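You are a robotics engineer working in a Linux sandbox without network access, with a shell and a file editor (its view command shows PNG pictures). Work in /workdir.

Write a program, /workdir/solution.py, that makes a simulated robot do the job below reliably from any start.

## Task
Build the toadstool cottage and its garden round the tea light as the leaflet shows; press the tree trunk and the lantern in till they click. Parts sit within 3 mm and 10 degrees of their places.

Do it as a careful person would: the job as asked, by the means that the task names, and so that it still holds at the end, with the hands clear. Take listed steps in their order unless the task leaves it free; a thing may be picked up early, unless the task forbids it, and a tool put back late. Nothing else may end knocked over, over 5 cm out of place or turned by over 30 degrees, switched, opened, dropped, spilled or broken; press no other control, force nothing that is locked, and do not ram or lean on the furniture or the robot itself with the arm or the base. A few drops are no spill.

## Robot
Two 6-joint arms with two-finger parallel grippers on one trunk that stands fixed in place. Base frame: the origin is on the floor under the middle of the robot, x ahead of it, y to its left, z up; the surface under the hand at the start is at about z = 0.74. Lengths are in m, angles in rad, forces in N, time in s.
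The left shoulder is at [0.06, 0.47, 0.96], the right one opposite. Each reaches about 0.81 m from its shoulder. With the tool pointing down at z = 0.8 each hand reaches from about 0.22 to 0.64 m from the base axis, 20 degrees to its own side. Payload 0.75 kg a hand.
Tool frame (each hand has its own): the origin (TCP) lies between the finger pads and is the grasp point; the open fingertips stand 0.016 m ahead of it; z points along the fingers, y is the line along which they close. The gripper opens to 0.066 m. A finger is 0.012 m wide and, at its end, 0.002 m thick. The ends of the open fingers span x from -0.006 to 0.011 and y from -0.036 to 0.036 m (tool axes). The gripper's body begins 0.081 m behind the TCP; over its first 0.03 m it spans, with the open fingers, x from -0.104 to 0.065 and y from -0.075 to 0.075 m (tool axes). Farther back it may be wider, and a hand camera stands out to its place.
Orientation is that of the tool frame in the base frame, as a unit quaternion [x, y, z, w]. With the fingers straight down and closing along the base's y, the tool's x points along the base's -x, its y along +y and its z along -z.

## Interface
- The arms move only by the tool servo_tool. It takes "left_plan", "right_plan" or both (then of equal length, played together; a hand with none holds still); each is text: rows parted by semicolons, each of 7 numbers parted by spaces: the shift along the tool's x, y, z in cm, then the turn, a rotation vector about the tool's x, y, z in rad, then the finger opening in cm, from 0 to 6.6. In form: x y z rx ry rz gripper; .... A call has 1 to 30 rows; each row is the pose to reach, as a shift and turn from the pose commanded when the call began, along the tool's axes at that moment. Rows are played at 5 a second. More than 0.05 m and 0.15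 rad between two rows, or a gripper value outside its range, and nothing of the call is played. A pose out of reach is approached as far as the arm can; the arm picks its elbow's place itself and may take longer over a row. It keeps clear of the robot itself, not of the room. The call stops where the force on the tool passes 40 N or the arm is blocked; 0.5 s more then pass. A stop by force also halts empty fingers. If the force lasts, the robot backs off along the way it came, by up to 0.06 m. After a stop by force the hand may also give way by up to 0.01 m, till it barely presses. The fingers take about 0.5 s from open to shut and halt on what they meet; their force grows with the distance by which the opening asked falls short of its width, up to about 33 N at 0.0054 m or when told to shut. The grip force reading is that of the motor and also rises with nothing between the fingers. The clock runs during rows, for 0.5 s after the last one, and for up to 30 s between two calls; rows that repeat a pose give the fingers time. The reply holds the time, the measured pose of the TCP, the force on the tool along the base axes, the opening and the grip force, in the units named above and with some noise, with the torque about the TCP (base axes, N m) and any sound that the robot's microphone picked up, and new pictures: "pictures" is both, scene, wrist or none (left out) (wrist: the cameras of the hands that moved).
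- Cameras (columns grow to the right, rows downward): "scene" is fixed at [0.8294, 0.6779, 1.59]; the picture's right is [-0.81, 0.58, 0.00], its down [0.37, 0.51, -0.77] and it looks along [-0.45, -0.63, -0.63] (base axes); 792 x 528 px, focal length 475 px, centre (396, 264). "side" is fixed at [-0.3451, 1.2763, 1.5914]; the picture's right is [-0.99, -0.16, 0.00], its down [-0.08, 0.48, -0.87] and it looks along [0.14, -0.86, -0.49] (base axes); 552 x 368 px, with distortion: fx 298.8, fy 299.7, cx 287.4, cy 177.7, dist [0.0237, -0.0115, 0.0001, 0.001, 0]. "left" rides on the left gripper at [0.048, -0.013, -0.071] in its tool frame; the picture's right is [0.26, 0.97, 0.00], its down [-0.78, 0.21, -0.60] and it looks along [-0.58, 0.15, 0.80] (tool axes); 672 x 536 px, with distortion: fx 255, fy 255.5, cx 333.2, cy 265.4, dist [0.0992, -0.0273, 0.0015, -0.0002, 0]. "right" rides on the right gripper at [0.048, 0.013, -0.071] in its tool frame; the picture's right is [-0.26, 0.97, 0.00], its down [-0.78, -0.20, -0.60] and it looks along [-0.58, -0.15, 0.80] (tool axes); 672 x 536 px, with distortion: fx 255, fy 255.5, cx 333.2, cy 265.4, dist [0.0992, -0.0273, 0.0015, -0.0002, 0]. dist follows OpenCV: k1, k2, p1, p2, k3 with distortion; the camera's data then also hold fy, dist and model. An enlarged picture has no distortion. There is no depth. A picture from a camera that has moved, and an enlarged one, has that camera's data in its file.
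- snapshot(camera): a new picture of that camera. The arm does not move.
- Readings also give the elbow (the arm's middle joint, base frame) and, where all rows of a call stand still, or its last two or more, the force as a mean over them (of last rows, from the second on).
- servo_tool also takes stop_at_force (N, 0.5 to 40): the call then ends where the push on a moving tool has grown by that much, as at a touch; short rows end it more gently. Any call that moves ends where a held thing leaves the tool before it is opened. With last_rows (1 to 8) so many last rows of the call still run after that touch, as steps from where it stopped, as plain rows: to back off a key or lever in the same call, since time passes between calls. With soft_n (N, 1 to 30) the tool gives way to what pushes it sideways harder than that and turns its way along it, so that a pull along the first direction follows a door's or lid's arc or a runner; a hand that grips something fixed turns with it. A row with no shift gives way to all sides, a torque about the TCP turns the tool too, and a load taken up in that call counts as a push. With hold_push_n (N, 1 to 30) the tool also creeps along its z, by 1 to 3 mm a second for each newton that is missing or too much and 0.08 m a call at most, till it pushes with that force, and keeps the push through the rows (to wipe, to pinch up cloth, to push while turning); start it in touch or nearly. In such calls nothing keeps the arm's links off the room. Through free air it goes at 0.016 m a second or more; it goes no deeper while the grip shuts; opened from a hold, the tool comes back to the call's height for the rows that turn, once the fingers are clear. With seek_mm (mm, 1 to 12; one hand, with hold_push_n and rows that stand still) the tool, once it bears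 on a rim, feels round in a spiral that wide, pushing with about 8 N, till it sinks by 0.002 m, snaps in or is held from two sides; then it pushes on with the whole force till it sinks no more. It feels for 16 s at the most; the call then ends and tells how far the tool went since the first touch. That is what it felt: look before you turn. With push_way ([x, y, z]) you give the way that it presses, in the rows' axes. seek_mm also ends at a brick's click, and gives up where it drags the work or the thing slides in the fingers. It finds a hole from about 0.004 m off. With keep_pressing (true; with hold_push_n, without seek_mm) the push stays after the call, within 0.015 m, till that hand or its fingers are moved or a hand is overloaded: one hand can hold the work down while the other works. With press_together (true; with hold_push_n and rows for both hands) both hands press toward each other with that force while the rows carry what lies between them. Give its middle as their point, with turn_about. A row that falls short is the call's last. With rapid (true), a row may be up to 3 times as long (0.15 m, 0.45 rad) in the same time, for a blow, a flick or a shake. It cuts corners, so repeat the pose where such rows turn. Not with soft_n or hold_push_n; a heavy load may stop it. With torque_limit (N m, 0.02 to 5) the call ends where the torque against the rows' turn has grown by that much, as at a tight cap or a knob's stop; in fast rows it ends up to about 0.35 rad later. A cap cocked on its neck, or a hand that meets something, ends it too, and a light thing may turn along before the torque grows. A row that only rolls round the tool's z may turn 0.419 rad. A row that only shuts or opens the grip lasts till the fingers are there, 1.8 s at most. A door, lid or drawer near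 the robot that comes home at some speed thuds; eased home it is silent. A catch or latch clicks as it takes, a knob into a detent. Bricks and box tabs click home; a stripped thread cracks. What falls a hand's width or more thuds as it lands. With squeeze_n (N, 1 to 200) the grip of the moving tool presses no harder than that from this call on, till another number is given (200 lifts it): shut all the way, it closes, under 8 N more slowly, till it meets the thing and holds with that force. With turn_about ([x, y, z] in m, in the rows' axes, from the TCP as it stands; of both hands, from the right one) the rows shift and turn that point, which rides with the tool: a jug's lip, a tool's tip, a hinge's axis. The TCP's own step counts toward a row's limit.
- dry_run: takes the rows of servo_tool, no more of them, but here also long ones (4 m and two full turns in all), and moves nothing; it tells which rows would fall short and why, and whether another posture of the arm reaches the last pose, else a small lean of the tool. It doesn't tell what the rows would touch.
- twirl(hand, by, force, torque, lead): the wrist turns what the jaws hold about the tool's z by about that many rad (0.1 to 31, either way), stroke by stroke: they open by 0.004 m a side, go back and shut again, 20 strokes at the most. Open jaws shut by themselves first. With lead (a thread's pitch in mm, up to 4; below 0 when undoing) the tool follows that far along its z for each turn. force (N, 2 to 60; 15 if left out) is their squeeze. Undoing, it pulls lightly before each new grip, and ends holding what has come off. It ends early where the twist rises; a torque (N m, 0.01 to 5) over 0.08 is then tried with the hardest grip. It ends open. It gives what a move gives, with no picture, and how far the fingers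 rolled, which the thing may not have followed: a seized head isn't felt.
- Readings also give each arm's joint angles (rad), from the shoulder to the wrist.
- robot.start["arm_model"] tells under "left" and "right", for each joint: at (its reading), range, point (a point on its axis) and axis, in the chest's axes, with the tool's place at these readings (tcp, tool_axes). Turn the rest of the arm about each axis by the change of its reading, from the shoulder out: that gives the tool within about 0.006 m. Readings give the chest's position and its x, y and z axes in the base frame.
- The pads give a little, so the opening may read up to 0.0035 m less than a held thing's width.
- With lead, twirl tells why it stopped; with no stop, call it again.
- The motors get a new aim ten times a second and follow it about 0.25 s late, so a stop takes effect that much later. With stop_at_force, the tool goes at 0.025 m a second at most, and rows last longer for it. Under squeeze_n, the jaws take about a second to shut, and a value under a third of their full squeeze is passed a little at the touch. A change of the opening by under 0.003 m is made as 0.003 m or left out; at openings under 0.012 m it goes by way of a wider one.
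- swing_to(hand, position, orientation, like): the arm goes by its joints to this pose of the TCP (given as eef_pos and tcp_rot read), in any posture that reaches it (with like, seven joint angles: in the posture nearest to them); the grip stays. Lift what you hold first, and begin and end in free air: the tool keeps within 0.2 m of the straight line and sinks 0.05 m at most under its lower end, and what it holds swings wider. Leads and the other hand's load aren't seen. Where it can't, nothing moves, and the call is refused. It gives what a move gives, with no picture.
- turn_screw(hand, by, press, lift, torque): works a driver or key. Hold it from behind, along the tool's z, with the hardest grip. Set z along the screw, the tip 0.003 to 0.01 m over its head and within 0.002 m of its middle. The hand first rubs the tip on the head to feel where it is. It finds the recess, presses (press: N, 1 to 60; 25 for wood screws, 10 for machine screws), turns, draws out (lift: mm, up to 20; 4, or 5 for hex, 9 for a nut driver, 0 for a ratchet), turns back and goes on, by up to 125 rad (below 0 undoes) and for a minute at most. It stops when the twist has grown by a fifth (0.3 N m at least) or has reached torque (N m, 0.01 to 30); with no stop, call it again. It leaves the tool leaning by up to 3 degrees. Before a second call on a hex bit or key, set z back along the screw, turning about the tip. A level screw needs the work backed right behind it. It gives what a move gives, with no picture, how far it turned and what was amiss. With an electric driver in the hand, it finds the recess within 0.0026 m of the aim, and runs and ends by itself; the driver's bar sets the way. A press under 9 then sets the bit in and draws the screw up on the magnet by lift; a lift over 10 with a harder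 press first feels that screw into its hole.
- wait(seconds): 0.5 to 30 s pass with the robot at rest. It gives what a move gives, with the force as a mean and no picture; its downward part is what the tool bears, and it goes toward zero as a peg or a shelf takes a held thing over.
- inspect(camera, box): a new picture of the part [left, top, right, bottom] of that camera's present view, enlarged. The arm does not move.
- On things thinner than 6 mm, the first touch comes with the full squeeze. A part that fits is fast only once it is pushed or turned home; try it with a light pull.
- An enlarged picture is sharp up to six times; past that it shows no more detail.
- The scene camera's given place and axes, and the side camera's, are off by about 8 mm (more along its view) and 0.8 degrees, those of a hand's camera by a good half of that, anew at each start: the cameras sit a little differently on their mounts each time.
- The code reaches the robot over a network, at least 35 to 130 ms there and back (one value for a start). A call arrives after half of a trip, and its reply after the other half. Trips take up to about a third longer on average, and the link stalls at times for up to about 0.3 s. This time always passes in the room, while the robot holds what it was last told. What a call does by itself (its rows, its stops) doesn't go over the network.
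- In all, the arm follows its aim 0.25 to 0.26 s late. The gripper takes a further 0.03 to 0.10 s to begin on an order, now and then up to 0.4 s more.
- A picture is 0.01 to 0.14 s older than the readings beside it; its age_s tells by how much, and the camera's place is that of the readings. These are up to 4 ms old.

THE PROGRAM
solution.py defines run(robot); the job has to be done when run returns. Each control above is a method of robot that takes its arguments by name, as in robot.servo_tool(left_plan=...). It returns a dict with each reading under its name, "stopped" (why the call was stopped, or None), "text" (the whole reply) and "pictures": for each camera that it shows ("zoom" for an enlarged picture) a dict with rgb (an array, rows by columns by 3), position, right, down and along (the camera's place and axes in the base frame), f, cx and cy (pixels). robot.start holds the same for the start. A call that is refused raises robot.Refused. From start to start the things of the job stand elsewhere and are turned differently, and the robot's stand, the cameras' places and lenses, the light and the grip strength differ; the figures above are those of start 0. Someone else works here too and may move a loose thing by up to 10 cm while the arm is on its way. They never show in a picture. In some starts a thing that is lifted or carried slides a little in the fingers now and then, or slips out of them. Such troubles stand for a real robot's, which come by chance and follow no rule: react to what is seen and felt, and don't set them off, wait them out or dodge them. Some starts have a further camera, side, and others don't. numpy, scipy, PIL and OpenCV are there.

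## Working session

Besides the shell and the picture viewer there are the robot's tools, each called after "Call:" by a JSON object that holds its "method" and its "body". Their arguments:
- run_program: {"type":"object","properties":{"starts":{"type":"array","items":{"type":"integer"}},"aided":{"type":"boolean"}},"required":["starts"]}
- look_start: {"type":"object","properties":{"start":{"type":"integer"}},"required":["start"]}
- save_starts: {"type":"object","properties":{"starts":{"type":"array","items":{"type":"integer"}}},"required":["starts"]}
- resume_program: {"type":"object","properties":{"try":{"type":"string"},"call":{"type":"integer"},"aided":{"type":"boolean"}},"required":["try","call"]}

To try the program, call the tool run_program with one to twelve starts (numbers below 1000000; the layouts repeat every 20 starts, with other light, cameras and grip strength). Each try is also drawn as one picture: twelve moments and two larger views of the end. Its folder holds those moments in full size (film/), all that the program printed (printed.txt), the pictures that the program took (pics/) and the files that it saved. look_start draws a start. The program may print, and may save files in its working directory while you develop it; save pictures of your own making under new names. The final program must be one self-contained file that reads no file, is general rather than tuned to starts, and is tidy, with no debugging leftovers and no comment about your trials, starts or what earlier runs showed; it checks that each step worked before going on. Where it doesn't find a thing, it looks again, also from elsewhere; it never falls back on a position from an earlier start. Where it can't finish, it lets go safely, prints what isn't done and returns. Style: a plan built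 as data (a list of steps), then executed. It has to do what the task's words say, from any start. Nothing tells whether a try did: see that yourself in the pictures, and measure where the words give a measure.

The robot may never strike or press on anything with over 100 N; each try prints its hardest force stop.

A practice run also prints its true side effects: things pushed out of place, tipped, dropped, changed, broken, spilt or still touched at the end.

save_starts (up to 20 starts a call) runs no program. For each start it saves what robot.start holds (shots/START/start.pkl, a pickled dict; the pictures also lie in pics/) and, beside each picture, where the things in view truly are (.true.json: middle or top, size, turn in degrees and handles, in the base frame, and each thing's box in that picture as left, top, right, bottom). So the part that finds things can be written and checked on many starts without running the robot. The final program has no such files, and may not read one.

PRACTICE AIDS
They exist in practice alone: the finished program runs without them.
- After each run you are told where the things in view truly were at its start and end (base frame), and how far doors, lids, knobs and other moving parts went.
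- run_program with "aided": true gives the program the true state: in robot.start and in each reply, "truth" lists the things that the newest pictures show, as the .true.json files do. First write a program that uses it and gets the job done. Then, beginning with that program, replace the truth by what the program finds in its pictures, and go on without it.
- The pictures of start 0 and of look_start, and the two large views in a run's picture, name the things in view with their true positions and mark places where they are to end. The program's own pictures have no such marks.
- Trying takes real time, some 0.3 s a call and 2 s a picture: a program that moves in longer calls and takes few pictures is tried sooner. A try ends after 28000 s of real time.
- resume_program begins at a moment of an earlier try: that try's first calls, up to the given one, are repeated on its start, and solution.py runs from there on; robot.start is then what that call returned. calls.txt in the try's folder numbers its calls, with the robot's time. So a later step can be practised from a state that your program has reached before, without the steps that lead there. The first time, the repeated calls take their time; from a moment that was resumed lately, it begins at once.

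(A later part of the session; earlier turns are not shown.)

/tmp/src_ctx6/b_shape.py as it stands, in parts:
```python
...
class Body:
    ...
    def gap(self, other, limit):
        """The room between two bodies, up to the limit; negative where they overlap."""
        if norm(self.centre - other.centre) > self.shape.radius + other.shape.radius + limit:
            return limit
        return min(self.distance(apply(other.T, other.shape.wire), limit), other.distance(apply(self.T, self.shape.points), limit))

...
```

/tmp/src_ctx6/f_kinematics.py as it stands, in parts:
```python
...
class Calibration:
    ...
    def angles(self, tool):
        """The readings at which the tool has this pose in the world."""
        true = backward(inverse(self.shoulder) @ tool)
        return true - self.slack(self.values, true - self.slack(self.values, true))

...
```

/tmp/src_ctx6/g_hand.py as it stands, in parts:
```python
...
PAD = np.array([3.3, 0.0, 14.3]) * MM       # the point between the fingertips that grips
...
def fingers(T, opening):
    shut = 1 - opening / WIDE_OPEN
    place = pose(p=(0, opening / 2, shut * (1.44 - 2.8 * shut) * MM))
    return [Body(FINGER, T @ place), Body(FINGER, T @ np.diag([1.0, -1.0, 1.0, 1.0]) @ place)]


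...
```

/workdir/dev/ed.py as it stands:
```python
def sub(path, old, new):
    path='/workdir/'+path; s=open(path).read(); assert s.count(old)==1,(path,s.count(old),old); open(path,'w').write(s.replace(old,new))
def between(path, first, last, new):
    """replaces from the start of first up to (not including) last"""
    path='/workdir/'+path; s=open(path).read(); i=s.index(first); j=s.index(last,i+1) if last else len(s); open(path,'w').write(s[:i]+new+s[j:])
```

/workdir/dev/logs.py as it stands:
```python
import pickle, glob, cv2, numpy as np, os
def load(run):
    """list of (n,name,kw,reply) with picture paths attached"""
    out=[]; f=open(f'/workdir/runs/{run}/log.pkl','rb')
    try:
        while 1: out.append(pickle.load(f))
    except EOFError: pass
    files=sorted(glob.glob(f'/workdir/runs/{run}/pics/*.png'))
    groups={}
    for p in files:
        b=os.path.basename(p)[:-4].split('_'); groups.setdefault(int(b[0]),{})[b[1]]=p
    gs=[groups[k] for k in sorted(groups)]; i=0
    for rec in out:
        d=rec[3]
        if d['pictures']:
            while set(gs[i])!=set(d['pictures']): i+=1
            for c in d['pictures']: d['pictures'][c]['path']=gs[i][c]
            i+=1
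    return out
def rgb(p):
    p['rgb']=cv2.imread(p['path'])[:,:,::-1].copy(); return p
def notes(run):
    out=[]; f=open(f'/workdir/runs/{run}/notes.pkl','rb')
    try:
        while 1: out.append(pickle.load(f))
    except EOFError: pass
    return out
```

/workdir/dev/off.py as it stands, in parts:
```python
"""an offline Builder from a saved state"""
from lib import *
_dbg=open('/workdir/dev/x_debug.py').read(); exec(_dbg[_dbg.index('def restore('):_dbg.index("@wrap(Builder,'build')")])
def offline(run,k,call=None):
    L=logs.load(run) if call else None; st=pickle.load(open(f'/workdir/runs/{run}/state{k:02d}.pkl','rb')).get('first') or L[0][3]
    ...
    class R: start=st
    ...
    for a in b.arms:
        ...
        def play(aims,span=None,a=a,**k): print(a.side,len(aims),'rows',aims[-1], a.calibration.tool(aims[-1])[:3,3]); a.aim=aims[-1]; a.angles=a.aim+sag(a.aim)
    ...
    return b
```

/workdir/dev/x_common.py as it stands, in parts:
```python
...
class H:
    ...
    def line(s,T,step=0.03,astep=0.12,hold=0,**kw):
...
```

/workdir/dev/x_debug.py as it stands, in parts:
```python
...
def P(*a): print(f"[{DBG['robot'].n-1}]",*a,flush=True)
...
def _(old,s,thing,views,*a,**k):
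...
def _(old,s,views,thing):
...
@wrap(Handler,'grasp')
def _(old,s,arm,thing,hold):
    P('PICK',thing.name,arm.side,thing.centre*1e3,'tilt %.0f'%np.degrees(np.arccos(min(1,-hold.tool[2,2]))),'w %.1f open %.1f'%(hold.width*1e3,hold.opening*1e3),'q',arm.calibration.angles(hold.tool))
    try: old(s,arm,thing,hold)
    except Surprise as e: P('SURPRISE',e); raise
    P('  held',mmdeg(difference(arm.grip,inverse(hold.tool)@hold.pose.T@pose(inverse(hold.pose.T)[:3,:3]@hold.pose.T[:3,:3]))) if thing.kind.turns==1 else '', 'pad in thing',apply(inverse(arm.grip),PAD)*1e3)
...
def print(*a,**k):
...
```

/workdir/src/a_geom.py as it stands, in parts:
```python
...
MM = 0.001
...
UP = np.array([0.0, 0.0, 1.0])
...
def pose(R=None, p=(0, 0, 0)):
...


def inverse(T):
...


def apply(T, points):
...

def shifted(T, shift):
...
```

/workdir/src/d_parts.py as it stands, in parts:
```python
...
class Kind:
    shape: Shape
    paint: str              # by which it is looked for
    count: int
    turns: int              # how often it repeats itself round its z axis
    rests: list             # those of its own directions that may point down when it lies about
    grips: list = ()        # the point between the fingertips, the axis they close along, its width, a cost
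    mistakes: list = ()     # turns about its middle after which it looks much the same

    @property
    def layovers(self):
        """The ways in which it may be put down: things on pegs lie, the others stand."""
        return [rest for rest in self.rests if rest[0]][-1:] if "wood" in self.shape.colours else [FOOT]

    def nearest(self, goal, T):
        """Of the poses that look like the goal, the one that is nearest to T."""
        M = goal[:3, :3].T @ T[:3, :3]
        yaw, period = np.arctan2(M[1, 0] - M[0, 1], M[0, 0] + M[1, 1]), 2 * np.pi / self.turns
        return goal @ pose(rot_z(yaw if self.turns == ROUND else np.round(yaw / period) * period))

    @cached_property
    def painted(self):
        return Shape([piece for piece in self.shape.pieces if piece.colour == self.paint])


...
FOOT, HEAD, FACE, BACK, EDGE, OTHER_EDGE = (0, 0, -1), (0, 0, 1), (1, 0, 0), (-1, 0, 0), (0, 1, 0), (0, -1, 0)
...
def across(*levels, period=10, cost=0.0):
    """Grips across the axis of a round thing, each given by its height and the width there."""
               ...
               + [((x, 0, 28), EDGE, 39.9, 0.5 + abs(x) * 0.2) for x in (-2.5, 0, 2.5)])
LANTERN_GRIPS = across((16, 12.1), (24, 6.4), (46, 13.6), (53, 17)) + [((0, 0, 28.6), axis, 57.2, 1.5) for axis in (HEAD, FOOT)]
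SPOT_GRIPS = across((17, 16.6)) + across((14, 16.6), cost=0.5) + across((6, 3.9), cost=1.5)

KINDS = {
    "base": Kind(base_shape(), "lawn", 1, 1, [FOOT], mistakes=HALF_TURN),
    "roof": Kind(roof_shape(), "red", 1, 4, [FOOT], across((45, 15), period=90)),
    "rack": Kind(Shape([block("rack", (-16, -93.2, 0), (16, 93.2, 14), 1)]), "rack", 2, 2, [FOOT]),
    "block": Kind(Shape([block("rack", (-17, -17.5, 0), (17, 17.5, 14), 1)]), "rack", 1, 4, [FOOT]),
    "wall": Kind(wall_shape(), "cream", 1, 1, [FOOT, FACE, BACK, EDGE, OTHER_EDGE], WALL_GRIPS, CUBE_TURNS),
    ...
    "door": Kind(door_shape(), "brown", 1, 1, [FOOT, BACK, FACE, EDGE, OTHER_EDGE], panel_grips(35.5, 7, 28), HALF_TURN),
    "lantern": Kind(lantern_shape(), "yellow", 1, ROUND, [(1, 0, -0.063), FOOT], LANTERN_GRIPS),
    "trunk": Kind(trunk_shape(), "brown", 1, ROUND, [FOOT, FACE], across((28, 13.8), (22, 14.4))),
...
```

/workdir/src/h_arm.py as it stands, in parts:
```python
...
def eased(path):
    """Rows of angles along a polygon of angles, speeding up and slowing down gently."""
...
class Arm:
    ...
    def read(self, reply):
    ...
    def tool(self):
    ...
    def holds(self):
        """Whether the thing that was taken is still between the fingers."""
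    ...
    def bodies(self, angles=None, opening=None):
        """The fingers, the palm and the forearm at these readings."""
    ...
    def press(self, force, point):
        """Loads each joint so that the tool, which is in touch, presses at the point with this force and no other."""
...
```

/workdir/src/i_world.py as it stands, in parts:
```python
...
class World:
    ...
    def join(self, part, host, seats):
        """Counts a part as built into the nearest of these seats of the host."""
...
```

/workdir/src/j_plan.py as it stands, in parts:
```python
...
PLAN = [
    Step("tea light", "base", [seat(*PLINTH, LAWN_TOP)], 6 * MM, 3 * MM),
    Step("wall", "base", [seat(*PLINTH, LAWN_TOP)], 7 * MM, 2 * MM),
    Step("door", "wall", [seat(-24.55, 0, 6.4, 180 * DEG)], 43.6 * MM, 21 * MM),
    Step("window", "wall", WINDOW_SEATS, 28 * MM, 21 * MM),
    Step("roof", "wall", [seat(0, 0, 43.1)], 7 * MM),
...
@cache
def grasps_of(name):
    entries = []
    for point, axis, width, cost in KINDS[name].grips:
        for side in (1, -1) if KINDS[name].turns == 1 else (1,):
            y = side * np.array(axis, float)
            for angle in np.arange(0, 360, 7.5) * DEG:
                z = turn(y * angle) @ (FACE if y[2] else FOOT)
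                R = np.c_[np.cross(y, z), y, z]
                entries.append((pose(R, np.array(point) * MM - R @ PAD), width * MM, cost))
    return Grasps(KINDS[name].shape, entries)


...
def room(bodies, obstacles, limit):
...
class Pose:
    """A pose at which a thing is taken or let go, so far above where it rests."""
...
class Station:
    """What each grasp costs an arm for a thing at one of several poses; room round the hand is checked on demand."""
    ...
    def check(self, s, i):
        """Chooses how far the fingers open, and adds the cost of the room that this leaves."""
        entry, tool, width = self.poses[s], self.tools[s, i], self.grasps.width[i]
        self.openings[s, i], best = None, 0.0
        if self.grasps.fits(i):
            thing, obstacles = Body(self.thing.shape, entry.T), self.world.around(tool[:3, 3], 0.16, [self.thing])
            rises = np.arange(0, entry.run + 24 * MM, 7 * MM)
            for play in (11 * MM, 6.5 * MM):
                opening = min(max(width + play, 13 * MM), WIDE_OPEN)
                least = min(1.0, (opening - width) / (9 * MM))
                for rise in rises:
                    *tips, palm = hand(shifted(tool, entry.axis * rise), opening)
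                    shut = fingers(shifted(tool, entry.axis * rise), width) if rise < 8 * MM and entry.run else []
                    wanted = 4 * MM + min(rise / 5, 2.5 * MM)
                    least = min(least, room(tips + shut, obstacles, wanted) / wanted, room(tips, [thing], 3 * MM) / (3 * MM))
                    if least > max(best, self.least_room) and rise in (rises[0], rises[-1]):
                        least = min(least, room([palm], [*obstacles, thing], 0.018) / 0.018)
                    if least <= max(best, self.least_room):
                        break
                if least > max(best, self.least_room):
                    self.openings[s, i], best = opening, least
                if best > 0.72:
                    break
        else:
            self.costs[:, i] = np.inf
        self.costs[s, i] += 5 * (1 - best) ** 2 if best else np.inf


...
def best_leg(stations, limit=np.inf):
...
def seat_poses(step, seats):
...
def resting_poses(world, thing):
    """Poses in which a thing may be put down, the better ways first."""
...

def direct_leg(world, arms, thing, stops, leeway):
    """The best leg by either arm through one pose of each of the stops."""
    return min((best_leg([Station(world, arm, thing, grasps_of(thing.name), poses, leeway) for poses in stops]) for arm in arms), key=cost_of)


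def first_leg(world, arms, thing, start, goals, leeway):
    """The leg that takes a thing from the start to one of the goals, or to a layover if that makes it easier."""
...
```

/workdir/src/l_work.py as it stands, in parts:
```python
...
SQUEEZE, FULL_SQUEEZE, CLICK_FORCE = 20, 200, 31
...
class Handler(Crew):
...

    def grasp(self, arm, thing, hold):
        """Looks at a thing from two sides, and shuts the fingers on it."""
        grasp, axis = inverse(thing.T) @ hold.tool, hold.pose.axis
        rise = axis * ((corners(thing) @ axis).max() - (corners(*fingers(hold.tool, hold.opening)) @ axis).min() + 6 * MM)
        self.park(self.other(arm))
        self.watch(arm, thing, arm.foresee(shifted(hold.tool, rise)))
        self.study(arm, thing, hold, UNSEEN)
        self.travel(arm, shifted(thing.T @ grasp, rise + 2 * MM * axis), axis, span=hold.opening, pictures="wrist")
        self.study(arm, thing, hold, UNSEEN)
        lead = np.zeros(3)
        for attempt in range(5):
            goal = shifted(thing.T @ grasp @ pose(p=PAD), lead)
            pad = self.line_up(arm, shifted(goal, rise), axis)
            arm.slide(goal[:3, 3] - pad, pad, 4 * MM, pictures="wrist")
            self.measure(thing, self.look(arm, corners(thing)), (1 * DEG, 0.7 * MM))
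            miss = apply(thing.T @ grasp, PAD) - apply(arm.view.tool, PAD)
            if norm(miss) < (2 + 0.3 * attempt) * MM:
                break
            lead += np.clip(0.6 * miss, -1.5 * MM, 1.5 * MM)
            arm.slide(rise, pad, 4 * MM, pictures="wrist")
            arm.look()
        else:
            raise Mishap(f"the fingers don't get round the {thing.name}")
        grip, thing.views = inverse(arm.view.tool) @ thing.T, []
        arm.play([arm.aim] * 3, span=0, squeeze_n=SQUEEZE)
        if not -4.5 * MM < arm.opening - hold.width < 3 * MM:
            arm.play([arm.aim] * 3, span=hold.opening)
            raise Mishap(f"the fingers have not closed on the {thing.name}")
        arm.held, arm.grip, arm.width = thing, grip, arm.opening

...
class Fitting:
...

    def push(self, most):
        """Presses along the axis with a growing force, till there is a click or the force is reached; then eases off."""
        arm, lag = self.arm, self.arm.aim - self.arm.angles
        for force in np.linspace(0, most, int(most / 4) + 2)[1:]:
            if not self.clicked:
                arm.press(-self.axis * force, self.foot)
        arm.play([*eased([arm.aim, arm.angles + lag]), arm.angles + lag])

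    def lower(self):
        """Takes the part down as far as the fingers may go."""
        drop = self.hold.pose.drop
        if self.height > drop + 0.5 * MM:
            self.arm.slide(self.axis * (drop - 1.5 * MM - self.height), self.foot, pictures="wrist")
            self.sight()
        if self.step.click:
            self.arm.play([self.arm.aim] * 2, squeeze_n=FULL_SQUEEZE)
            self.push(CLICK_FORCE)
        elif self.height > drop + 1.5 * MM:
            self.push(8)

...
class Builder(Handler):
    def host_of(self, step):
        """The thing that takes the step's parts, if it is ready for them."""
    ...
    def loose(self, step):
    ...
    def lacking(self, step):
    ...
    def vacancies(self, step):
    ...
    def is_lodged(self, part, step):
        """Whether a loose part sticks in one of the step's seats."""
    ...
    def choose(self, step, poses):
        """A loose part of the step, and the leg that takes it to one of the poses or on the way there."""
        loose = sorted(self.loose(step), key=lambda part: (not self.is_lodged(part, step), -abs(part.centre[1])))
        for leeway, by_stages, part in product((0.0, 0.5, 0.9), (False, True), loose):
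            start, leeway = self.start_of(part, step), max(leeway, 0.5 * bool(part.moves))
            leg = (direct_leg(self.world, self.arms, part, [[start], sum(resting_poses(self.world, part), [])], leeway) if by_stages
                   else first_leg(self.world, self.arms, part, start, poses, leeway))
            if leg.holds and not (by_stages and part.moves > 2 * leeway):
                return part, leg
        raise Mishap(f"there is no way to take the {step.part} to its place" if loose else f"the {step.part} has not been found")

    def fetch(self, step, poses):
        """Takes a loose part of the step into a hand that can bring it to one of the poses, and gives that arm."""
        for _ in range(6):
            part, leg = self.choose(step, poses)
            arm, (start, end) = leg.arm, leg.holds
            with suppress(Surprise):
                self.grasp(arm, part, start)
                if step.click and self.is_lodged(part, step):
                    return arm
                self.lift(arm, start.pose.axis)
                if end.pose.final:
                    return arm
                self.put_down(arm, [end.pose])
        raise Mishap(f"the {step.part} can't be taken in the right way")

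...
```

```bash
cd /workdir; cat src/b_shape.py | sed -n 1,188p; cat src/e_fit.py; cat dev/ed.py dev/go dev/mk.py
```

```text
# ---------------------------------------------------------------- shapes: unions of convex pieces

@dataclass
class Piece:
    colour: str
    points: np.ndarray
    normals: np.ndarray = None      # of the planes that bound it; a flat mark has none
    facing: np.ndarray = None       # a flat mark shows only to this side

    def moved(self, R=None, p=(0, 0, 0)):
        R = np.eye(3) if R is None else R
        return Piece(self.colour, self.points @ R.T + p,
                     *(None if v is None else v @ R.T for v in (self.normals, self.facing)))


def circle(count):
    a = np.arange(count) * 2 * np.pi / count
    return np.c_[np.cos(a), np.sin(a)]


def hull_normals(points):
    normals = ConvexHull(points).equations[:, :3]
    return normals[np.unique(np.round(normals, 2) + 0.0, axis=0, return_index=True)[1]]


def rounded(corners, steps=3):
    """A profile from corners (radius, height, fillet), each fillet replaced by a curve."""
    c = np.array(corners, float)
    around = np.vstack([[0, c[0, 1]], c[:, :2], [0, c[-1, 1]]])
    out = []
    for before, corner, after, fillet in zip(around, around[1:], around[2:], c[:, 2]):
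        a, b = corner + unit(before - corner) * fillet, corner + unit(after - corner) * fillet
        for t in np.linspace(0, 1, steps + 1) if fillet else [0]:
            weights = np.array([(1 - t) ** 2, 1.414 * t * (1 - t), t * t])
            out.append(weights @ [a, corner, b] / weights.sum())
    return np.array(out)


def lathe(colour, corners, stretch=0, count=40):
    """A convex body of revolution about z; stretch draws its two halves apart along y."""
    def spin(profile, n):
        ring = circle(n)
        points = np.vstack([np.c_[ring * r, np.full(n, z)] for r, z in profile])
        return np.vstack([points + [0, stretch, 0], points - [0, stretch, 0]]) if stretch else points
    profile = rounded(corners)
    return Piece(colour, spin(profile, count), hull_normals(spin(rounded(corners, 1), 12 + 8 * (profile[:, 0].max() > 20))))


def block(colour, low, high, fillet=0.0):
    """A box with rounded edges."""
    signs = np.array([[x, y, z] for x in (-1, 1) for y in (-1, 1) for z in (-1, 1)])
    ball = unit([[x, y, z] for x in (0, 0.5, 1) for y in (0, 0.5, 1) for z in (0, 0.5, 1) if max(x, y, z) == 1])
    middle, half = (np.add(low, high)) / 2, np.abs(np.subtract(high, low)) / 2
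    corner = half - fillet + (ball * fillet if fillet else np.zeros((1, 3)))
    sides = [v for v in np.ndindex(3, 3, 3) if 0 < np.abs(np.subtract(v, 1)).sum() <= (2 if fillet else 1)]
    return Piece(colour, middle + (signs[:, None] * corner).reshape(-1, 3), unit(np.subtract(sides, 1)))


def solid(colour, points):
    points = np.array(points, float)
    return Piece(colour, points, hull_normals(points))


def mark(colour, outline):
    """A flat convex mark in the plane z = 0 that faces up."""
    return Piece(colour, np.c_[outline, np.zeros(len(outline))], facing=UP)


def disc(colour, radius):
    return mark(colour, circle(24) * radius)


class Shape:
    """A rigid thing, given by pieces in millimetres and kept in metres."""

    def __init__(self, pieces):
        self.pieces = pieces
        self.colours = np.array([p.colour for p in pieces])
        self.points = np.vstack([p.points for p in pieces]) * MM
        self.bounds = np.cumsum([0] + [len(p.points) for p in pieces])
        self.solids = np.array([i for i, p in enumerate(pieces) if p.normals is not None])
        bodies = [pieces[i] for i in self.solids]
        self.normals = np.vstack([p.normals for p in bodies])
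        self.offsets = np.concatenate([(p.points @ p.normals.T).max(0) for p in bodies]) * MM
        self.first_plane = np.cumsum([0] + [len(p.normals) for p in bodies])[:-1]
        self.low, self.high = self.points.min(0), self.points.max(0)
        self.centre = (self.low + self.high) / 2
        self.radius = norm(self.points - self.centre).max()

    @cached_property
    def wire(self):
        """Points along the edges of the solid pieces, a few millimetres apart."""
        lines = []
        for piece in (self.pieces[i] for i in self.solids):
            corners = piece.points[ConvexHull(piece.points).simplices]
            a, b = corners.reshape(-1, 3), np.roll(corners, 1, axis=1).reshape(-1, 3)
            counts = (norm(b - a) // 2).astype(int) + 1
            share = (np.arange(counts.sum()) - np.repeat(np.cumsum(counts) - counts, counts)) / np.repeat(counts, counts)
            lines.append(np.repeat(a, counts, axis=0) + np.repeat(b - a, counts, axis=0) * share[:, None])
        points = np.vstack(lines)
        return points[np.unique(np.round(points / 2).astype(int) @ [1, 1000, 1000000], return_index=True)[1]] * MM

    def distance(self, points):
        """A lower bound of each point's distance from the shape, negative inside."""
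        return np.maximum.reduceat(points @ self.normals.T - self.offsets, self.first_plane, axis=1).min(1)

    def entries(self, eye, points):
        """For each ray from the eye through a point and each solid piece: where it enters (1 at the point), or inf."""
        slope = ((points - eye) @ self.normals.T).astype(np.float32)
        slope[slope == 0] = 1e-12
        t = (self.offsets - self.normals @ eye).astype(np.float32) / slope
        enter = np.maximum.reduceat(np.where(slope < 0, t, 0), self.first_plane, axis=1)
        leave = np.minimum.reduceat(np.where(slope > 0, t, np.inf), self.first_plane, axis=1)
        return np.where(enter < leave, enter, np.inf)

    def outline(self, T, spacing):
        """Points on the visible outlines of the pieces; T is the shape's pose in the camera's frame.

        Gives the points and the outward normals of their planes of sight, both in the shape's frame, and their pieces.
        """
        seen = apply(T, self.points)
        flat = (seen[:, :2] / np.maximum(seen[:, 2:], 1e-3)).astype(np.float32)
        eye = inverse(T)[:3, 3]
        first, second, share, owner = [], [], [], []
        for i, piece in enumerate(self.pieces):
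            lo, hi = self.bounds[i:i + 2]
            if piece.facing is not None and piece.facing @ unit(eye - self.points[lo]) < 0.25:
                continue
            a = lo + cv2.convexHull(flat[lo:hi] * 1000, returnPoints=False)[:, 0]
            b = np.roll(a, -1)
            ends = np.cumsum(norm(flat[b] - flat[a]))
            count = int(np.clip(ends[-1] / spacing, 8, 160))
            along = (np.arange(count) + 0.5) / count * ends[-1]
            k = np.minimum(np.searchsorted(ends, along), len(a) - 1)
            first.append(a[k])
            second.append(b[k])
            share.append(1 - (ends[k] - along) / np.maximum(norm(flat[b[k]] - flat[a[k]]), 1e-9))
            owner.append(np.full(count, i))
        first, second, share, owner = map(np.concatenate, (first, second, share, owner))
        edge = self.points[second] - self.points[first]
        points = self.points[first] + edge * share[:, None]
        outward = unit(np.cross(edge, points - eye))
        entry = self.entries(eye, points + outward * 0.4 * MM)
        entry[owner[:, None] == self.solids] = np.inf
        nearest = entry.min(1)
        beside = np.where(np.isfinite(nearest), self.solids[entry.argmin(1)], -1)
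        is_mark = ~np.isin(owner, self.solids)
        hidden = (nearest - 1) * norm(points - eye) < np.where(is_mark, -4 * MM, -0.5 * MM)
        keep = ~hidden & ((beside < 0) | (self.colours[beside] != self.colours[owner]))
        return points[keep], outward[keep], owner[keep]


class Body:
    """A shape at a pose in the world."""

    def __init__(self, shape, T):
        self.shape, self.T = shape, T

    @property
    def centre(self):
        return apply(self.T, self.shape.centre)

    def distance(self, points, limit):
        """The least distance of these points from the body, up to the limit."""
        points = (points - self.T[:3, 3]) @ self.T[:3, :3]
        points = points[((points > self.shape.low - limit) & (points < self.shape.high + limit)).all(1)]
        return min(self.shape.distance(points).min(), limit) if len(points) else limit

    def gap(self, other, limit):
        """The room between two bodies, up to the limit; negative where they overlap."""
        if norm(self.centre - other.centre) > self.shape.radius + other.shape.radius + limit:
            return limit
        return min(self.distance(apply(other.T, other.shape.wire), limit), other.distance(apply(self.T, self.shape.points), limit))

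    def hides(self, eye, points):
        rays = points - eye
        t = np.clip(np.sum((self.centre - eye) * rays, 1) / np.sum(rays * rays, 1), 0, 1)
        near = norm(eye + rays * t[:, None] - self.centre) < self.shape.radius
        if near.any():
            back = inverse(self.T)
            entry = self.shape.entries(apply(back, eye), apply(back, points[near])).min(1)
            near[near] = (entry - 1) * norm(rays[near]) < -1.0 * MM
        return near


def corners(*bodies):
    return np.vstack([apply(body.T, body.shape.points) for body in bodies])


# ---------------------------------------------------------------- colours

MAT_COLOUR = np.array([138.0, 145.0, 155.0])
# least and most log brightness, log(red / green), log(green / blue), spread of these two
PAINTS = {
    "mat": (4.3, 5.5, -0.04, -0.055, 0.022), "table": (4.8, 5.55, 0.039, 0.141, 0.016),
    "white": (4.5, 5.8, 0.0, 0.0, 0.02), "stone": (4.5, 5.5, 0.02, 0.05, 0.02), "cream": (4.0, 5.8, 0.074, 0.115, 0.03),
    "dark": (0.0, 4.25, 0.0, 0.0, 0.06), "hole": (0.0, 4.1, 0.0, 0.15, 0.5), "iron": (0.0, 4.5, -0.005, -0.06, 0.06),
    "lawn": (4.3, 5.4, -0.284, 0.42, 0.05), "dark green": (3.7, 5.0, -0.525, 0.298, 0.06),
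    "green": (3.7, 5.1, -0.505, 0.365, 0.06), "light green": (3.7, 5.1, -0.45, 0.418, 0.06),
    "blue": (3.4, 5.5, -0.295, -0.235, 0.06), "red": (3.9, 5.1, 0.845, 0.055, 0.12),
    "flame": (4.3, 5.3, 0.27, 0.63, 0.09), "yellow": (4.2, 5.45, 0.12, 0.63, 0.09),
    "brown": (3.3, 4.95, 0.3, 0.2, 0.06), "wood": (3.9, 5.4, 0.16, 0.26, 0.06), "rack": (4.2, 5.4, 0.215, 0.27, 0.05),
}
TINTS = [(-0.12, 0.19), (0.25, 0.02)]       # the most that the lawn and the roof throw on things near them


def tones(colours):
    logs = np.log(np.maximum(colours, 0) + np.float32(12))
    return logs.mean(-1), logs[..., 0] - logs[..., 1], logs[..., 1] - logs[..., 2]


def unlikeness(tone, paint, tints=()):
    """How far these tones lie from the paint, in standard deviations, when light with these tints may fall on it."""
    light, warm, green = tone
    least, most, warm0, green0, spread = paint
    warm, green = warm - warm0, green - green0
    apart = plain = warm ** 2 + green ** 2
    for a, b in tints:
        along, full = warm * a + green * b, a * a + b * b
        share = np.clip(along / full, 0, 1)
        apart = np.minimum(apart, plain - 0.94 * share * (2 * along - share * full))
    outside = np.maximum(np.maximum(least - light, light - most), 0) / 0.08
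    return np.sqrt(apart / (spread ** 2 + (1.6 * np.exp(-light)) ** 2) + outside ** 2)


# ---------------------------------------------------------------- fitting shapes to pictures

@dataclass
class Edges:
    """The outline points of a body that a view can show, and the edges found near them."""
    points: np.ndarray
    outward: np.ndarray
    offset: np.ndarray      # of the edge from the point, along outward
    quality: np.ndarray     # from 0 to 1
    pixel: np.ndarray       # the size of a pixel there
    owner: np.ndarray

    @property
    def support(self):
        return self.quality / (1 + (self.offset / np.hypot(0.35 * MM, 0.7 * self.pixel)) ** 4)


def visible_outline(view, body, others, spacing):
    """The points of the body's outline that the view shows, their outward normals and their pieces, or None."""
    seen = inverse(view.T) @ body.T
    if apply(seen, body.shape.centre)[2] < 0.02:
        return None
    points, outward, owner = body.shape.outline(seen, spacing / view.focal[0])
    points, outward = apply(body.T, points), outward @ body.T[:3, :3].T
    clear = view.shows(view.project(points), 6) & ((points - view.eye) @ view.T[:3, 2] > 0.02)
    for other in [*others, *view.screens]:
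        if other is not body and clear.any():
            clear[clear] = ~other.hides(view.eye, points[clear])
    return (points[clear], outward[clear], owner[clear]) if clear.sum() >= 4 else None


def find_edges(view, body, reach, others=(), spacing=5):
    outline = visible_outline(view, body, others, spacing)
    if outline is None:
        return None
    points, outward, owner = outline
    pixels = view.project(points)
    along = unit(view.project(points + np.cross(outward, unit(points - view.eye)) * MM) - pixels)
    across = np.c_[along[:, 1], -along[:, 0]]
    gain = np.sum(across * (view.project(points + outward * MM) - pixels), 1) / MM
    across, gain = across * np.sign(gain)[:, None], np.maximum(np.abs(gain), 1)
    span = max(reach * np.median(gain), 2.5)
    step = max(span / 12, 0.7)
    places = np.arange(-int(span / step) - 6, int(span / step) + 7) * step
    lines = pixels[:, None] + across[:, None] * places[:, None]
    profile = sum(view.colours(lines + along[:, None] * k * max(step, 1.5), step) for k in (-1, 0, 1)) / 3
    tone = tones(profile)
    colours = body.shape.colours[owner]
    apart = unlikeness(tone, np.array([PAINTS[c] for c in colours]).T[..., None], view.tints)
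    count = len(places) - 10
    inner = sum(apart[:, k:k + count] for k in (1, 2, 3)) / 3
    outer = sum(apart[:, k:k + count] for k in (7, 8, 9)) / 3
    change = (profile[:, 6:-4] - profile[:, 4:-6])
    change = norm(change - 0.5 * change.mean(2, keepdims=True))
    contrast = change / (np.exp(tone[0][:, 5:-5]) + 40)
    peak = (change[:, 1:-1] > change[:, :-2]) & (change[:, 1:-1] >= change[:, 2:])
    painted = (0.5 + 0.5 * np.clip((outer - inner) / (1.0 + 0.5 * inner), -0.9, 1)) / (1 + (inner / 5) ** 4)
    quality = (painted * contrast ** 2 / (contrast ** 2 + 0.015 ** 2))[:, 1:-1] * peak
    rank = quality * (contrast[:, 1:-1] + 0.02) ** 0.3 / (1 + (places[6:-6] / span) ** 2)
    i, k = np.arange(len(points)), rank.argmax(1)
    a, b, c = change[i, k], change[i, k + 1], change[i, k + 2]
    offset = places[k + 6] + step * np.clip(0.5 * (a - c) / np.minimum(a - 2 * b + c, -1e-6), -1, 1)
    middle = len(places) // 2
    in_view = np.isin(colours, ("dark", "iron", "hole")) | (unlikeness([t[:, middle - 3] for t in tone], PAINTS["dark"]) > 1.7) | (quality[i, k] > 0.3)
    return Edges(*(v[in_view] for v in (points, outward, offset / gain, quality[i, k], 1 / gain, owner)))


def edge_equations(edges, origin, reach):
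    """Information and gradient for a step of the body about the origin."""
    noise = np.hypot(0.1 * MM, 0.35 * edges.pixel)
    weight = 0.2 * edges.quality / noise ** 2 / (1 + edges.offset ** 2 / (4 * noise ** 2 + (0.4 * reach) ** 2)) ** 2
    J = np.c_[np.cross(edges.points - origin, edges.outward), edges.outward]
    return J.T @ (J * weight[:, None]), J.T @ (weight * edges.offset)


@dataclass
class Fit:
    T: np.ndarray
    information: np.ndarray
    score: float            # the share of the outline that the pictures confirm
    count: int              # the number of outline points in view


def score(fit):
    return fit.score


def evidence(fit):
    return (fit.score - 0.3) * fit.count


def fit_body(shape, T, views, prior, reaches=(4, 2, 1, 0.6), others=(), expected=None, spacing=5):
    """Moves the shape from T till its outlines match the views; prior holds it to the expected pose."""
    expected = T if expected is None else expected
    information, found = prior, []
    for reach in np.multiply(reaches, MM):
        body = Body(shape, T)
        found = [e for e in (find_edges(view, body, reach, others, spacing) for view in views) if e is not None]
        for shrink in (1.5, 1, 0.6):
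            information, gradient = prior.copy(), prior @ difference(expected, T)
            for edges in found:
                more, pull = edge_equations(edges, T[:3, 3], reach * shrink)
                information, gradient = information + more, gradient + pull
            step = np.linalg.solve(information, gradient)
            for edges in found:
                edges.offset = edges.offset - np.sum((np.cross(step[:3], edges.points - T[:3, 3]) + step[3:]) * edges.outward, 1)
            T = nudged(T, step)
    count = sum(len(edges.points) for edges in found)
    return Fit(T, information, sum(edges.support.sum() for edges in found) / (count + 3), count)
def sub(path, old, new):
    path='/workdir/'+path; s=open(path).read(); assert s.count(old)==1,(path,s.count(old),old); open(path,'w').write(s.replace(old,new))
def between(path, first, last, new):
    """replaces from the start of first up to (not including) last"""
    path='/workdir/'+path; s=open(path).read(); i=s.index(first); j=s.index(last,i+1) if last else len(s); open(path,'w').write(s[:i]+new+s[j:])
#!/bin/bash
# go [run k [until]] : debug build; with run and k it resumes there
cd /workdir
if [ -n "$2" ]; then
  dev/py -c "
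import pickle,re
st=pickle.load(open('runs/$1/state%02d.pkl'%$2,'rb')); c=st.get('call')
try: off=int(open('runs/$1/offset').read())
except: off=0
print('resume $1 at call',c and c+off)
open('/tmp/res.py','w').write('RESUME=(\"$1\",$2); UNTIL=${3:-99}; open(\"offset\",\"w\").write(\"%s\")\n'%((c or ${CALL:-0})+off))"
else echo "UNTIL=${1:-99}" > /tmp/res.py; fi
dev/py dev/mk.py dev/x_debug.py /tmp/res.py
import glob,sys
src=''.join(open(f).read() for f in sorted(glob.glob('/workdir/src/*.py')))
if len(sys.argv)>1: src+=open('/workdir/dev/x_log.py').read()+''.join(open(f).read() for f in sys.argv[1:])
open('/workdir/solution.py','w').write(src); compile(src,'s','exec'); print(len(src.splitlines()),'lines')
```

```bash
cd /workdir; cat > /tmp/e.py <<'E'
import sys; sys.path.insert(0,'/workdir/dev')
from ed import *
sub('src/d_parts.py','''    mistakes: list = ()     # turns about its middle after which it looks much the same
''','''    mistakes: list = ()     # turns about its middle after which it looks much the same
    firm_grips: list = ()   # in which the fingers bear on a shoulder when they press
''')
sub('src/d_parts.py','''LANTERN_GRIPS = across((16, 12.1), (24, 6.4), (46, 13.6), (53, 17)) + [((0, 0, 28.6), axis, 57.2, 1.5) for axis in (HEAD, FOOT)]
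''','''POST_GRIPS = across((21, 6.4))
LANTERN_GRIPS = across((16, 12.1), (45, 13.5), (53, 17)) + POST_GRIPS + [((0, 0, 28.6), axis, 57.2, 1.5) for axis in (HEAD, FOOT)]
''')
sub('src/d_parts.py','''[(1, 0, -0.063), FOOT], LANTERN_GRIPS),''','''[(1, 0, -0.063), FOOT], LANTERN_GRIPS, firm_grips=POST_GRIPS),''')
sub('src/j_plan.py','''def grasps_of(name):
    entries = []
    for point, axis, width, cost in KINDS[name].grips:
''','''def grasps_of(name, firm=False):
    entries = []
    for point, axis, width, cost in firm and KINDS[name].firm_grips or KINDS[name].grips:
''')
sub('src/j_plan.py','''            for play in (11 * MM, 6.5 * MM):
''','''            for play in np.multiply((11, 6.5) if width > 7 * MM else (11, 21, 6.5), MM):
''')
sub('src/j_plan.py','''def direct_leg(world, arms, thing, stops, leeway):
    """The best leg by either arm through one pose of each of the stops."""
    return min((best_leg([Station(world, arm, thing, grasps_of(thing.name), poses, leeway) for poses in stops]) for arm in arms), key=cost_of)
''','''def direct_leg(world, arms, thing, stops, leeway, firm=False):
    """The best leg by either arm through one pose of each of the stops."""
    grasps = grasps_of(thing.name, firm)
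    return min((best_leg([Station(world, arm, thing, grasps, poses, leeway) for poses in stops]) for arm in arms), key=cost_of)
''')
E
dev/py /tmp/e.py; cat > /tmp/g.py <<'E'
import sys; sys.path.insert(0,'/workdir/dev')
from off import *
def tilt(h): return '%.0f%s'%(np.degrees(np.arccos(-h.tool[2,2])),'' if h.tool[2,0]<=0.02 else 'u')
for s in range(14):
    b=offline('good',s); W=b.world
    for step in PLAN[:-1]:
        while b.lacking(step):
            seats=b.vacancies(step); th=b.loose(step)[0]; th.T=seats[0]; W.join(th,b.host_of(step),step.seats)
    step=PLAN[-1]; part=b.loose(step)[0]; poses=seat_poses(step,b.vacancies(step)); line=[]
    th,l=b.choose(step,poses); h=l.holds[-1]; line.append('first %.1f z%.0f %s>%s'%(l.cost,apply(inverse(h.pose.T)@h.tool,PAD)[2]*1e3,tilt(l.holds[0]),tilt(h)))
    part.T=shifted(poses[0].T,UP*MM)
    for lee in (0,0.5):
        l=direct_leg(W,b.arms,part,[[Pose(part.T,UP)],poses],lee,True)
        line.append('firm %.1f %s %s open %.1f'%(l.cost,l.arm.side,tilt(l.holds[0]),l.holds[0].opening*1e3) if l.holds else '-')
    print(s,' | '.join(line), l.arm.calibration.angles(l.holds[0].tool), l.holds[0].tool[:3,2])
E
dev/py /tmp/g.py
```

```text
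0 first 0.5 z53 33u>38 | firm 0.8 right 38u open 27.4 | firm 0.8 right 38u open 27.4 [0.6  0.81 1.39 0.79 0.63 1.72] [ 0.11  0.6  -0.79]
1 first 1.6 z53 35>52u | firm 1.0 right 38u open 27.4 | firm 1.0 right 38u open 27.4 [0.45 0.57 1.89 1.18 0.55 1.26] [ 0.11  0.6  -0.79]
2 first 1.2 z53 35u>52 | firm 0.8 right 37u open 27.4 | firm 0.8 right 37u open 27.4 [ 0.81  0.88  1.24 -0.68  0.59 -1.95] [ 0.6   0.11 -0.79]
3 first 3.5 z21 20u>68 | firm 0.8 right 38u open 27.4 | firm 0.8 right 38u open 27.4 [0.66 0.9  1.21 0.74 0.66 1.87] [ 0.11  0.6  -0.79]
4 first 1.3 z53 43>45u | firm 0.8 right 37u open 27.4 | firm 0.8 right 37u open 27.4 [ 0.96  0.92  1.17 -0.75  0.71 -1.83] [ 0.6   0.11 -0.79]
5 first 1.7 z53 35>52u | firm 0.8 right 37u open 27.4 | firm 0.8 right 37u open 27.4 [0.6  0.81 1.38 0.79 0.64 1.71] [ 0.11  0.6  -0.79]
6 first 2.1 z53 43>45u | firm 0.8 right 37u open 27.4 | firm 0.8 right 37u open 27.4 [0.59 0.79 1.42 0.87 0.59 1.7 ] [ 0.1   0.6  -0.79]
7 first 1.4 z53 42>45u | firm 0.8 right 38u open 27.4 | firm 0.8 right 38u open 27.4 [ 1.02  0.84  1.32 -0.82  0.73 -1.72] [ 0.6   0.1  -0.79]
8 first 1.6 z53 27u>60 | firm 0.9 right 37u open 27.4 | firm 0.9 right 37u open 27.4 [ 0.99  0.72  1.57 -0.99  0.59 -1.5 ] [ 0.6   0.1  -0.79]
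9 first 4.4 z21 24>67 | firm 0.8 right 37u open 27.4 | firm 0.8 right 37u open 27.4 [0.55 0.94 1.13 0.69 0.74 1.82] [ 0.1   0.6  -0.79]
10 first 1.3 z53 42>45u | firm 0.8 right 38u open 27.4 | firm 0.8 right 38u open 27.4 [0.62 0.82 1.38 0.76 0.63 1.78] [ 0.11  0.6  -0.79]
11 first 3.8 z21 42>45u | firm 1.0 right 38u open 27.4 | firm 1.0 right 38u open 27.4 [0.43 0.57 1.88 1.22 0.57 1.32] [ 0.11  0.6  -0.79]
12 first 5.5 z16 33>34 | firm 0.8 right 37u open 27.4 | firm 0.8 right 37u open 27.4 [0.6  0.8  1.4  0.82 0.63 1.74] [ 0.11  0.6  -0.79]
13 first 2.9 z45 37u>67 | firm 0.8 right 37u open 27.4 | firm 0.8 right 37u open 27.4 [ 0.89  0.79  1.42 -0.84  0.58 -1.73] [ 0.6   0.11 -0.79]
```

```bash
cd /workdir; cat > /tmp/e.py <<'E'
import sys; sys.path.insert(0,'/workdir/dev')
from ed import *
sub('src/l_work.py','''    def grasp(self, arm, thing, hold):
''','''    def grasp(self, arm, thing, hold, squeeze=SQUEEZE):
''')
sub('src/l_work.py','span=0, squeeze_n=SQUEEZE)','span=0, squeeze_n=squeeze)')
sub('src/l_work.py','''                self.grasp(arm, part, start)
''','''                self.grasp(arm, part, start, FULL_SQUEEZE if step.click else SQUEEZE)
''')
sub('src/l_work.py','''            self.arm.play([self.arm.aim] * 2, squeeze_n=FULL_SQUEEZE)
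''','')
between('src/l_work.py','    def push(self, most):','    def lower(self):','''    def push(self, most):
        """Presses along the axis with a growing force, till there is a click, the fingers slip or the force is reached."""
        arm, lag = self.arm, self.arm.aim - self.arm.angles
        bearing = room(fingers(shifted(arm.tool, -5 * MM * self.axis), arm.opening + 3.5 * MM), [self.part], MM) < 0
        lowest = apply(arm.tool, PAD) @ self.axis - max(self.height, 0) - (7 * MM if bearing else 1.5 * MM)
        for force in np.linspace(0, most, int(most / 3) + 2)[1:]:
            if not self.clicked and apply(arm.tool, PAD) @ self.axis > lowest:
                arm.press(-self.axis * force, self.foot)
        arm.play([*eased([arm.aim, arm.angles + lag]), arm.angles + lag])

''')
sub('src/l_work.py','''            leg = (direct_leg(self.world, self.arms, part, [[start], sum(resting_poses(self.world, part), [])], leeway) if by_stages
                   else first_leg(self.world, self.arms, part, start, poses, leeway))
''','''            if by_stages:
                leg = direct_leg(self.world, self.arms, part, [[start], sum(resting_poses(self.world, part), [])], leeway)
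            elif step.click and self.is_lodged(part, step):
                leg = direct_leg(self.world, self.arms, part, [[start], poses], leeway, firm=leeway < 0.9)
            else:
                leg = first_leg(self.world, self.arms, part, start, poses, leeway)
''')
sub('dev/x_debug.py','''def _(old,s,arm,thing,hold):
    P('PICK\'''','''def _(old,s,arm,thing,hold,*more):
    P('PICK\'''')
sub('dev/x_debug.py','try: old(s,arm,thing,hold)','try: old(s,arm,thing,hold,*more)')
E
dev/py /tmp/e.py; grep -n -E "^\[7[2-4][0-9]\]" runs/025_start27/printed.txt | cut -c1-200 | tail -22; cat > /tmp/g.py <<'E'
import sys; sys.path.insert(0,'/workdir/dev')
from off import *
L=logs.load('025_start27')
b=offline('025_start27',16,736)
for n in range(725,744):
    r=L[n][3]
    if 'left_opening' in r:
        for a in b.arms: a.read(r)
        l,rr=b.arms
        G=np.array([[x.gap(y,0.1) for y in rr.bodies()] for x in l.bodies()])*1e3
        print(n,L[n][1],list(L[n][2])[:1],np.array(r['left_eef_pos']),l.angles,np.array(r['right_eef_pos']),rr.angles,'gap',G.min().round(),np.unravel_index(G.argmin(),G.shape))
E
dev/py /tmp/g.py
```

```text
499:[723]   m243 fence s=0.86 n=531 d(  0.0  -0.0  -0.1)mm ( -0.0   0.1   0.0)deg doubt 0.09
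500:[723]     height 15.1 aside 0.08 turn 0.5
501:[724]   slide left [  0.05  -0.03 -10.32] short [-0.33  0.65 -0.13] F [-1.71  1.86  2.66]
502:[727]   m245 fence s=0.90 n=466 d( -0.7   0.2   0.0)mm (  0.3   1.2  -0.0)deg doubt 0.10
503:[727]     height 5.2 aside 0.43 turn 1.4
504:[728]   slide left [ 0.04 -0.02 -6.66] short [-0.75  0.73 -1.78] F [-3.35  3.79  6.13]
505:[731]   m247 fence s=0.89 n=450 d( -0.8   0.4   0.1)mm (  0.6   1.3   0.0)deg doubt 0.11
506:[731]     height 0.3 aside 0.57 turn 2.6
507:[733]   slide left [ 0.02  0.01 25.  ] short [ 1.12 -2.08  3.88] F [ 2.15 -2.31 -3.51]
508:[736]   m249 fence s=0.90 n=484 d(  0.1  -0.5   0.3)mm ( -0.2   0.0   0.1)deg doubt 0.11
509:[736]     height 0.4 aside 0.50 turn 0.2
510:[736] SEATED fence d(  0.1  -0.5   0.4)mm ( -0.1  -0.0   0.1)deg
511:[736] ===== 16 lantern real 2425 clock 1518.0
512:[736] PICK lantern right [ 390.93 -236.49    6.83] tilt 35 w 17.0 open 28.0 q [0.25 0.52 2.09 1.05 0.75 0.98]
513:[737]   TEXT ['stopped in row 9 (left hand): the arm was blocked (hand on the other arm); the commanded pose is now the measured one'] {}
515:[740]   TEXT ['stopped in row 7 (left hand): the arm was blocked (hand on the other arm); the commanded pose is now the measured one'] {}Traceback (most recent call last):
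  File "/tmp/g.py", line 4, in <module>
    b=offline('025_start27',16,736)
  File "/workdir/dev/off.py", line 11, in offline
    if call: a.read(L[call][3]); a.aim=a.angles-sag(a.angles)
             ~~~~~~^^^^^^^^^^^^
  File "/workdir/src/h_arm.py", line 89, in read
    turned = Rotation.from_quat(reply[self.side + "_tcp_rot"]).as_matrix()
                                ~~~~~^^^^^^^^^^^^^^^^^^^^^^^^
KeyError: 'left_tcp_rot'
```

```bash
cd /workdir; sed -i "s/16,736/16,734/" /tmp/g.py; dev/py /tmp/g.py; dev/py - <<'E'
import sys; sys.path.insert(0,'/workdir/dev')
import logs
L=logs.load('025_start27')
for n in (737,738,739,740): print(n,L[n][1],str(L[n][2])[:700],'\n', L[n][3]['left_ft_force'],L[n][3]['right_ft_force'],L[n][3]['left_elbow'],L[n][3]['right_elbow'])
E
```

```text
737 servo_tool {'left_plan': '1.00673 0.18897 -0.62117 -0.00711 0.02118 -0.00508 4.81000; 2.98230 0.53806 -1.93068 -0.02133 0.06353 -0.01524 4.81000; 5.84320 0.98828 -4.05759 -0.04266 0.12707 -0.03049 4.81000; 8.56917 1.34853 -6.37069 -0.06399 0.19060 -0.04573 4.81000; 11.14736 1.61710 -8.85907 -0.08532 0.25413 -0.06097 4.81000; 13.56557 1.79273 -11.51096 -0.10665 0.31766 -0.07622 4.81000; 15.81241 1.87459 -14.31386 -0.12799 0.38120 -0.09146 4.81000; 17.20981 1.87686 -16.25983 -0.14221 0.42355 -0.10162 4.81000; 17.87725 1.86230 -17.25451 -0.14932 0.44473 -0.10671 4.81000; 18.22734 1.13824 -17.34032 -0.13635 0.45255 -0.14630 4.81000; 18.87020 -0.32988 -17.53036 -0.11030 0.46815 -0.22533 4.81000; 19.68764 -2 
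 [-1.0, 0.6, -0.6] [-1.4, -1.7, -0.5] [0.1401, 0.38, 1.2411] [0.2179, -0.2889, 1.149]
738 servo_tool {'left_plan': '0.00000 0.00000 0.00000 0.00000 0.00000 0.00000 4.81000'} 
 [-1.4, 1.4, -0.6] [-1.5, -1.2, -0.8] [0.1401, 0.38, 1.2411] [0.2179, -0.2889, 1.149]
739 swing_to {'hand': 'left', 'position': [0.4381699381323645, 0.11052242892504371, 0.9591395125841568], 'orientation': [0.8512313139804465, -0.17840916237410265, 0.45850883133439085, 0.1826063319506325], 'like': [np.float64(0.8442415064533949), np.float64(0.19090991813669386), 0.0, np.float64(2.030291089942718), np.float64(-1.976772200279306), np.float64(0.24132780034730975), np.float64(-0.8467792202823053)]} 
 [0.9, -0.5, -0.6] [-1.2, -0.9, -0.8] [0.1401, 0.38, 1.2411] [0.2179, -0.2889, 1.149]
740 servo_tool {'left_plan': '0.93554 0.16030 -0.57833 -0.00631 0.01988 -0.00469 4.81000; 2.77331 0.45662 -1.79315 -0.01892 0.05964 -0.01408 4.81000; 5.44048 0.83935 -3.75654 -0.03785 0.11928 -0.02816 4.81000; 7.15418 1.05268 -5.15609 -0.05047 0.15904 -0.03755 4.81000; 7.99053 1.14664 -5.88210 -0.05677 0.17892 -0.04225 4.81000; 8.41189 0.45393 -5.94442 -0.03950 0.18909 -0.07964 4.81000; 9.20433 -0.95272 -6.10294 -0.00499 0.20956 -0.15425 4.81000; 10.26285 -3.10411 -6.42451 0.04666 0.24055 -0.26577 4.81000; 11.16196 -5.29254 -6.84561 0.09826 0.27193 -0.37712 4.81000; 11.89878 -7.50552 -7.36534 0.15000 0.30376 -0.48875 4.81000; 12.46461 -9.70561 -7.97547 0.20145 0.33575 -0.59986 4.81000; 12.86253 -11.88742 - 
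 [0.4, 0.2, -0.1] [0.2, 0.4, 0.6] [0.1311, 0.3911, 1.2469] [0.215, -0.2909, 1.1539]Traceback (most recent call last):
  File "/tmp/g.py", line 4, in <module>
    b=offline('025_start27',16,734)
  File "/workdir/dev/off.py", line 11, in offline
    if call: a.read(L[call][3]); a.aim=a.angles-sag(a.angles)
             ~~~~~~^^^^^^^^^^^^
  File "/workdir/src/h_arm.py", line 89, in read
    turned = Rotation.from_quat(reply[self.side + "_tcp_rot"]).as_matrix()
                                ~~~~~^^^^^^^^^^^^^^^^^^^^^^^^
KeyError: 'left_tcp_rot'
```

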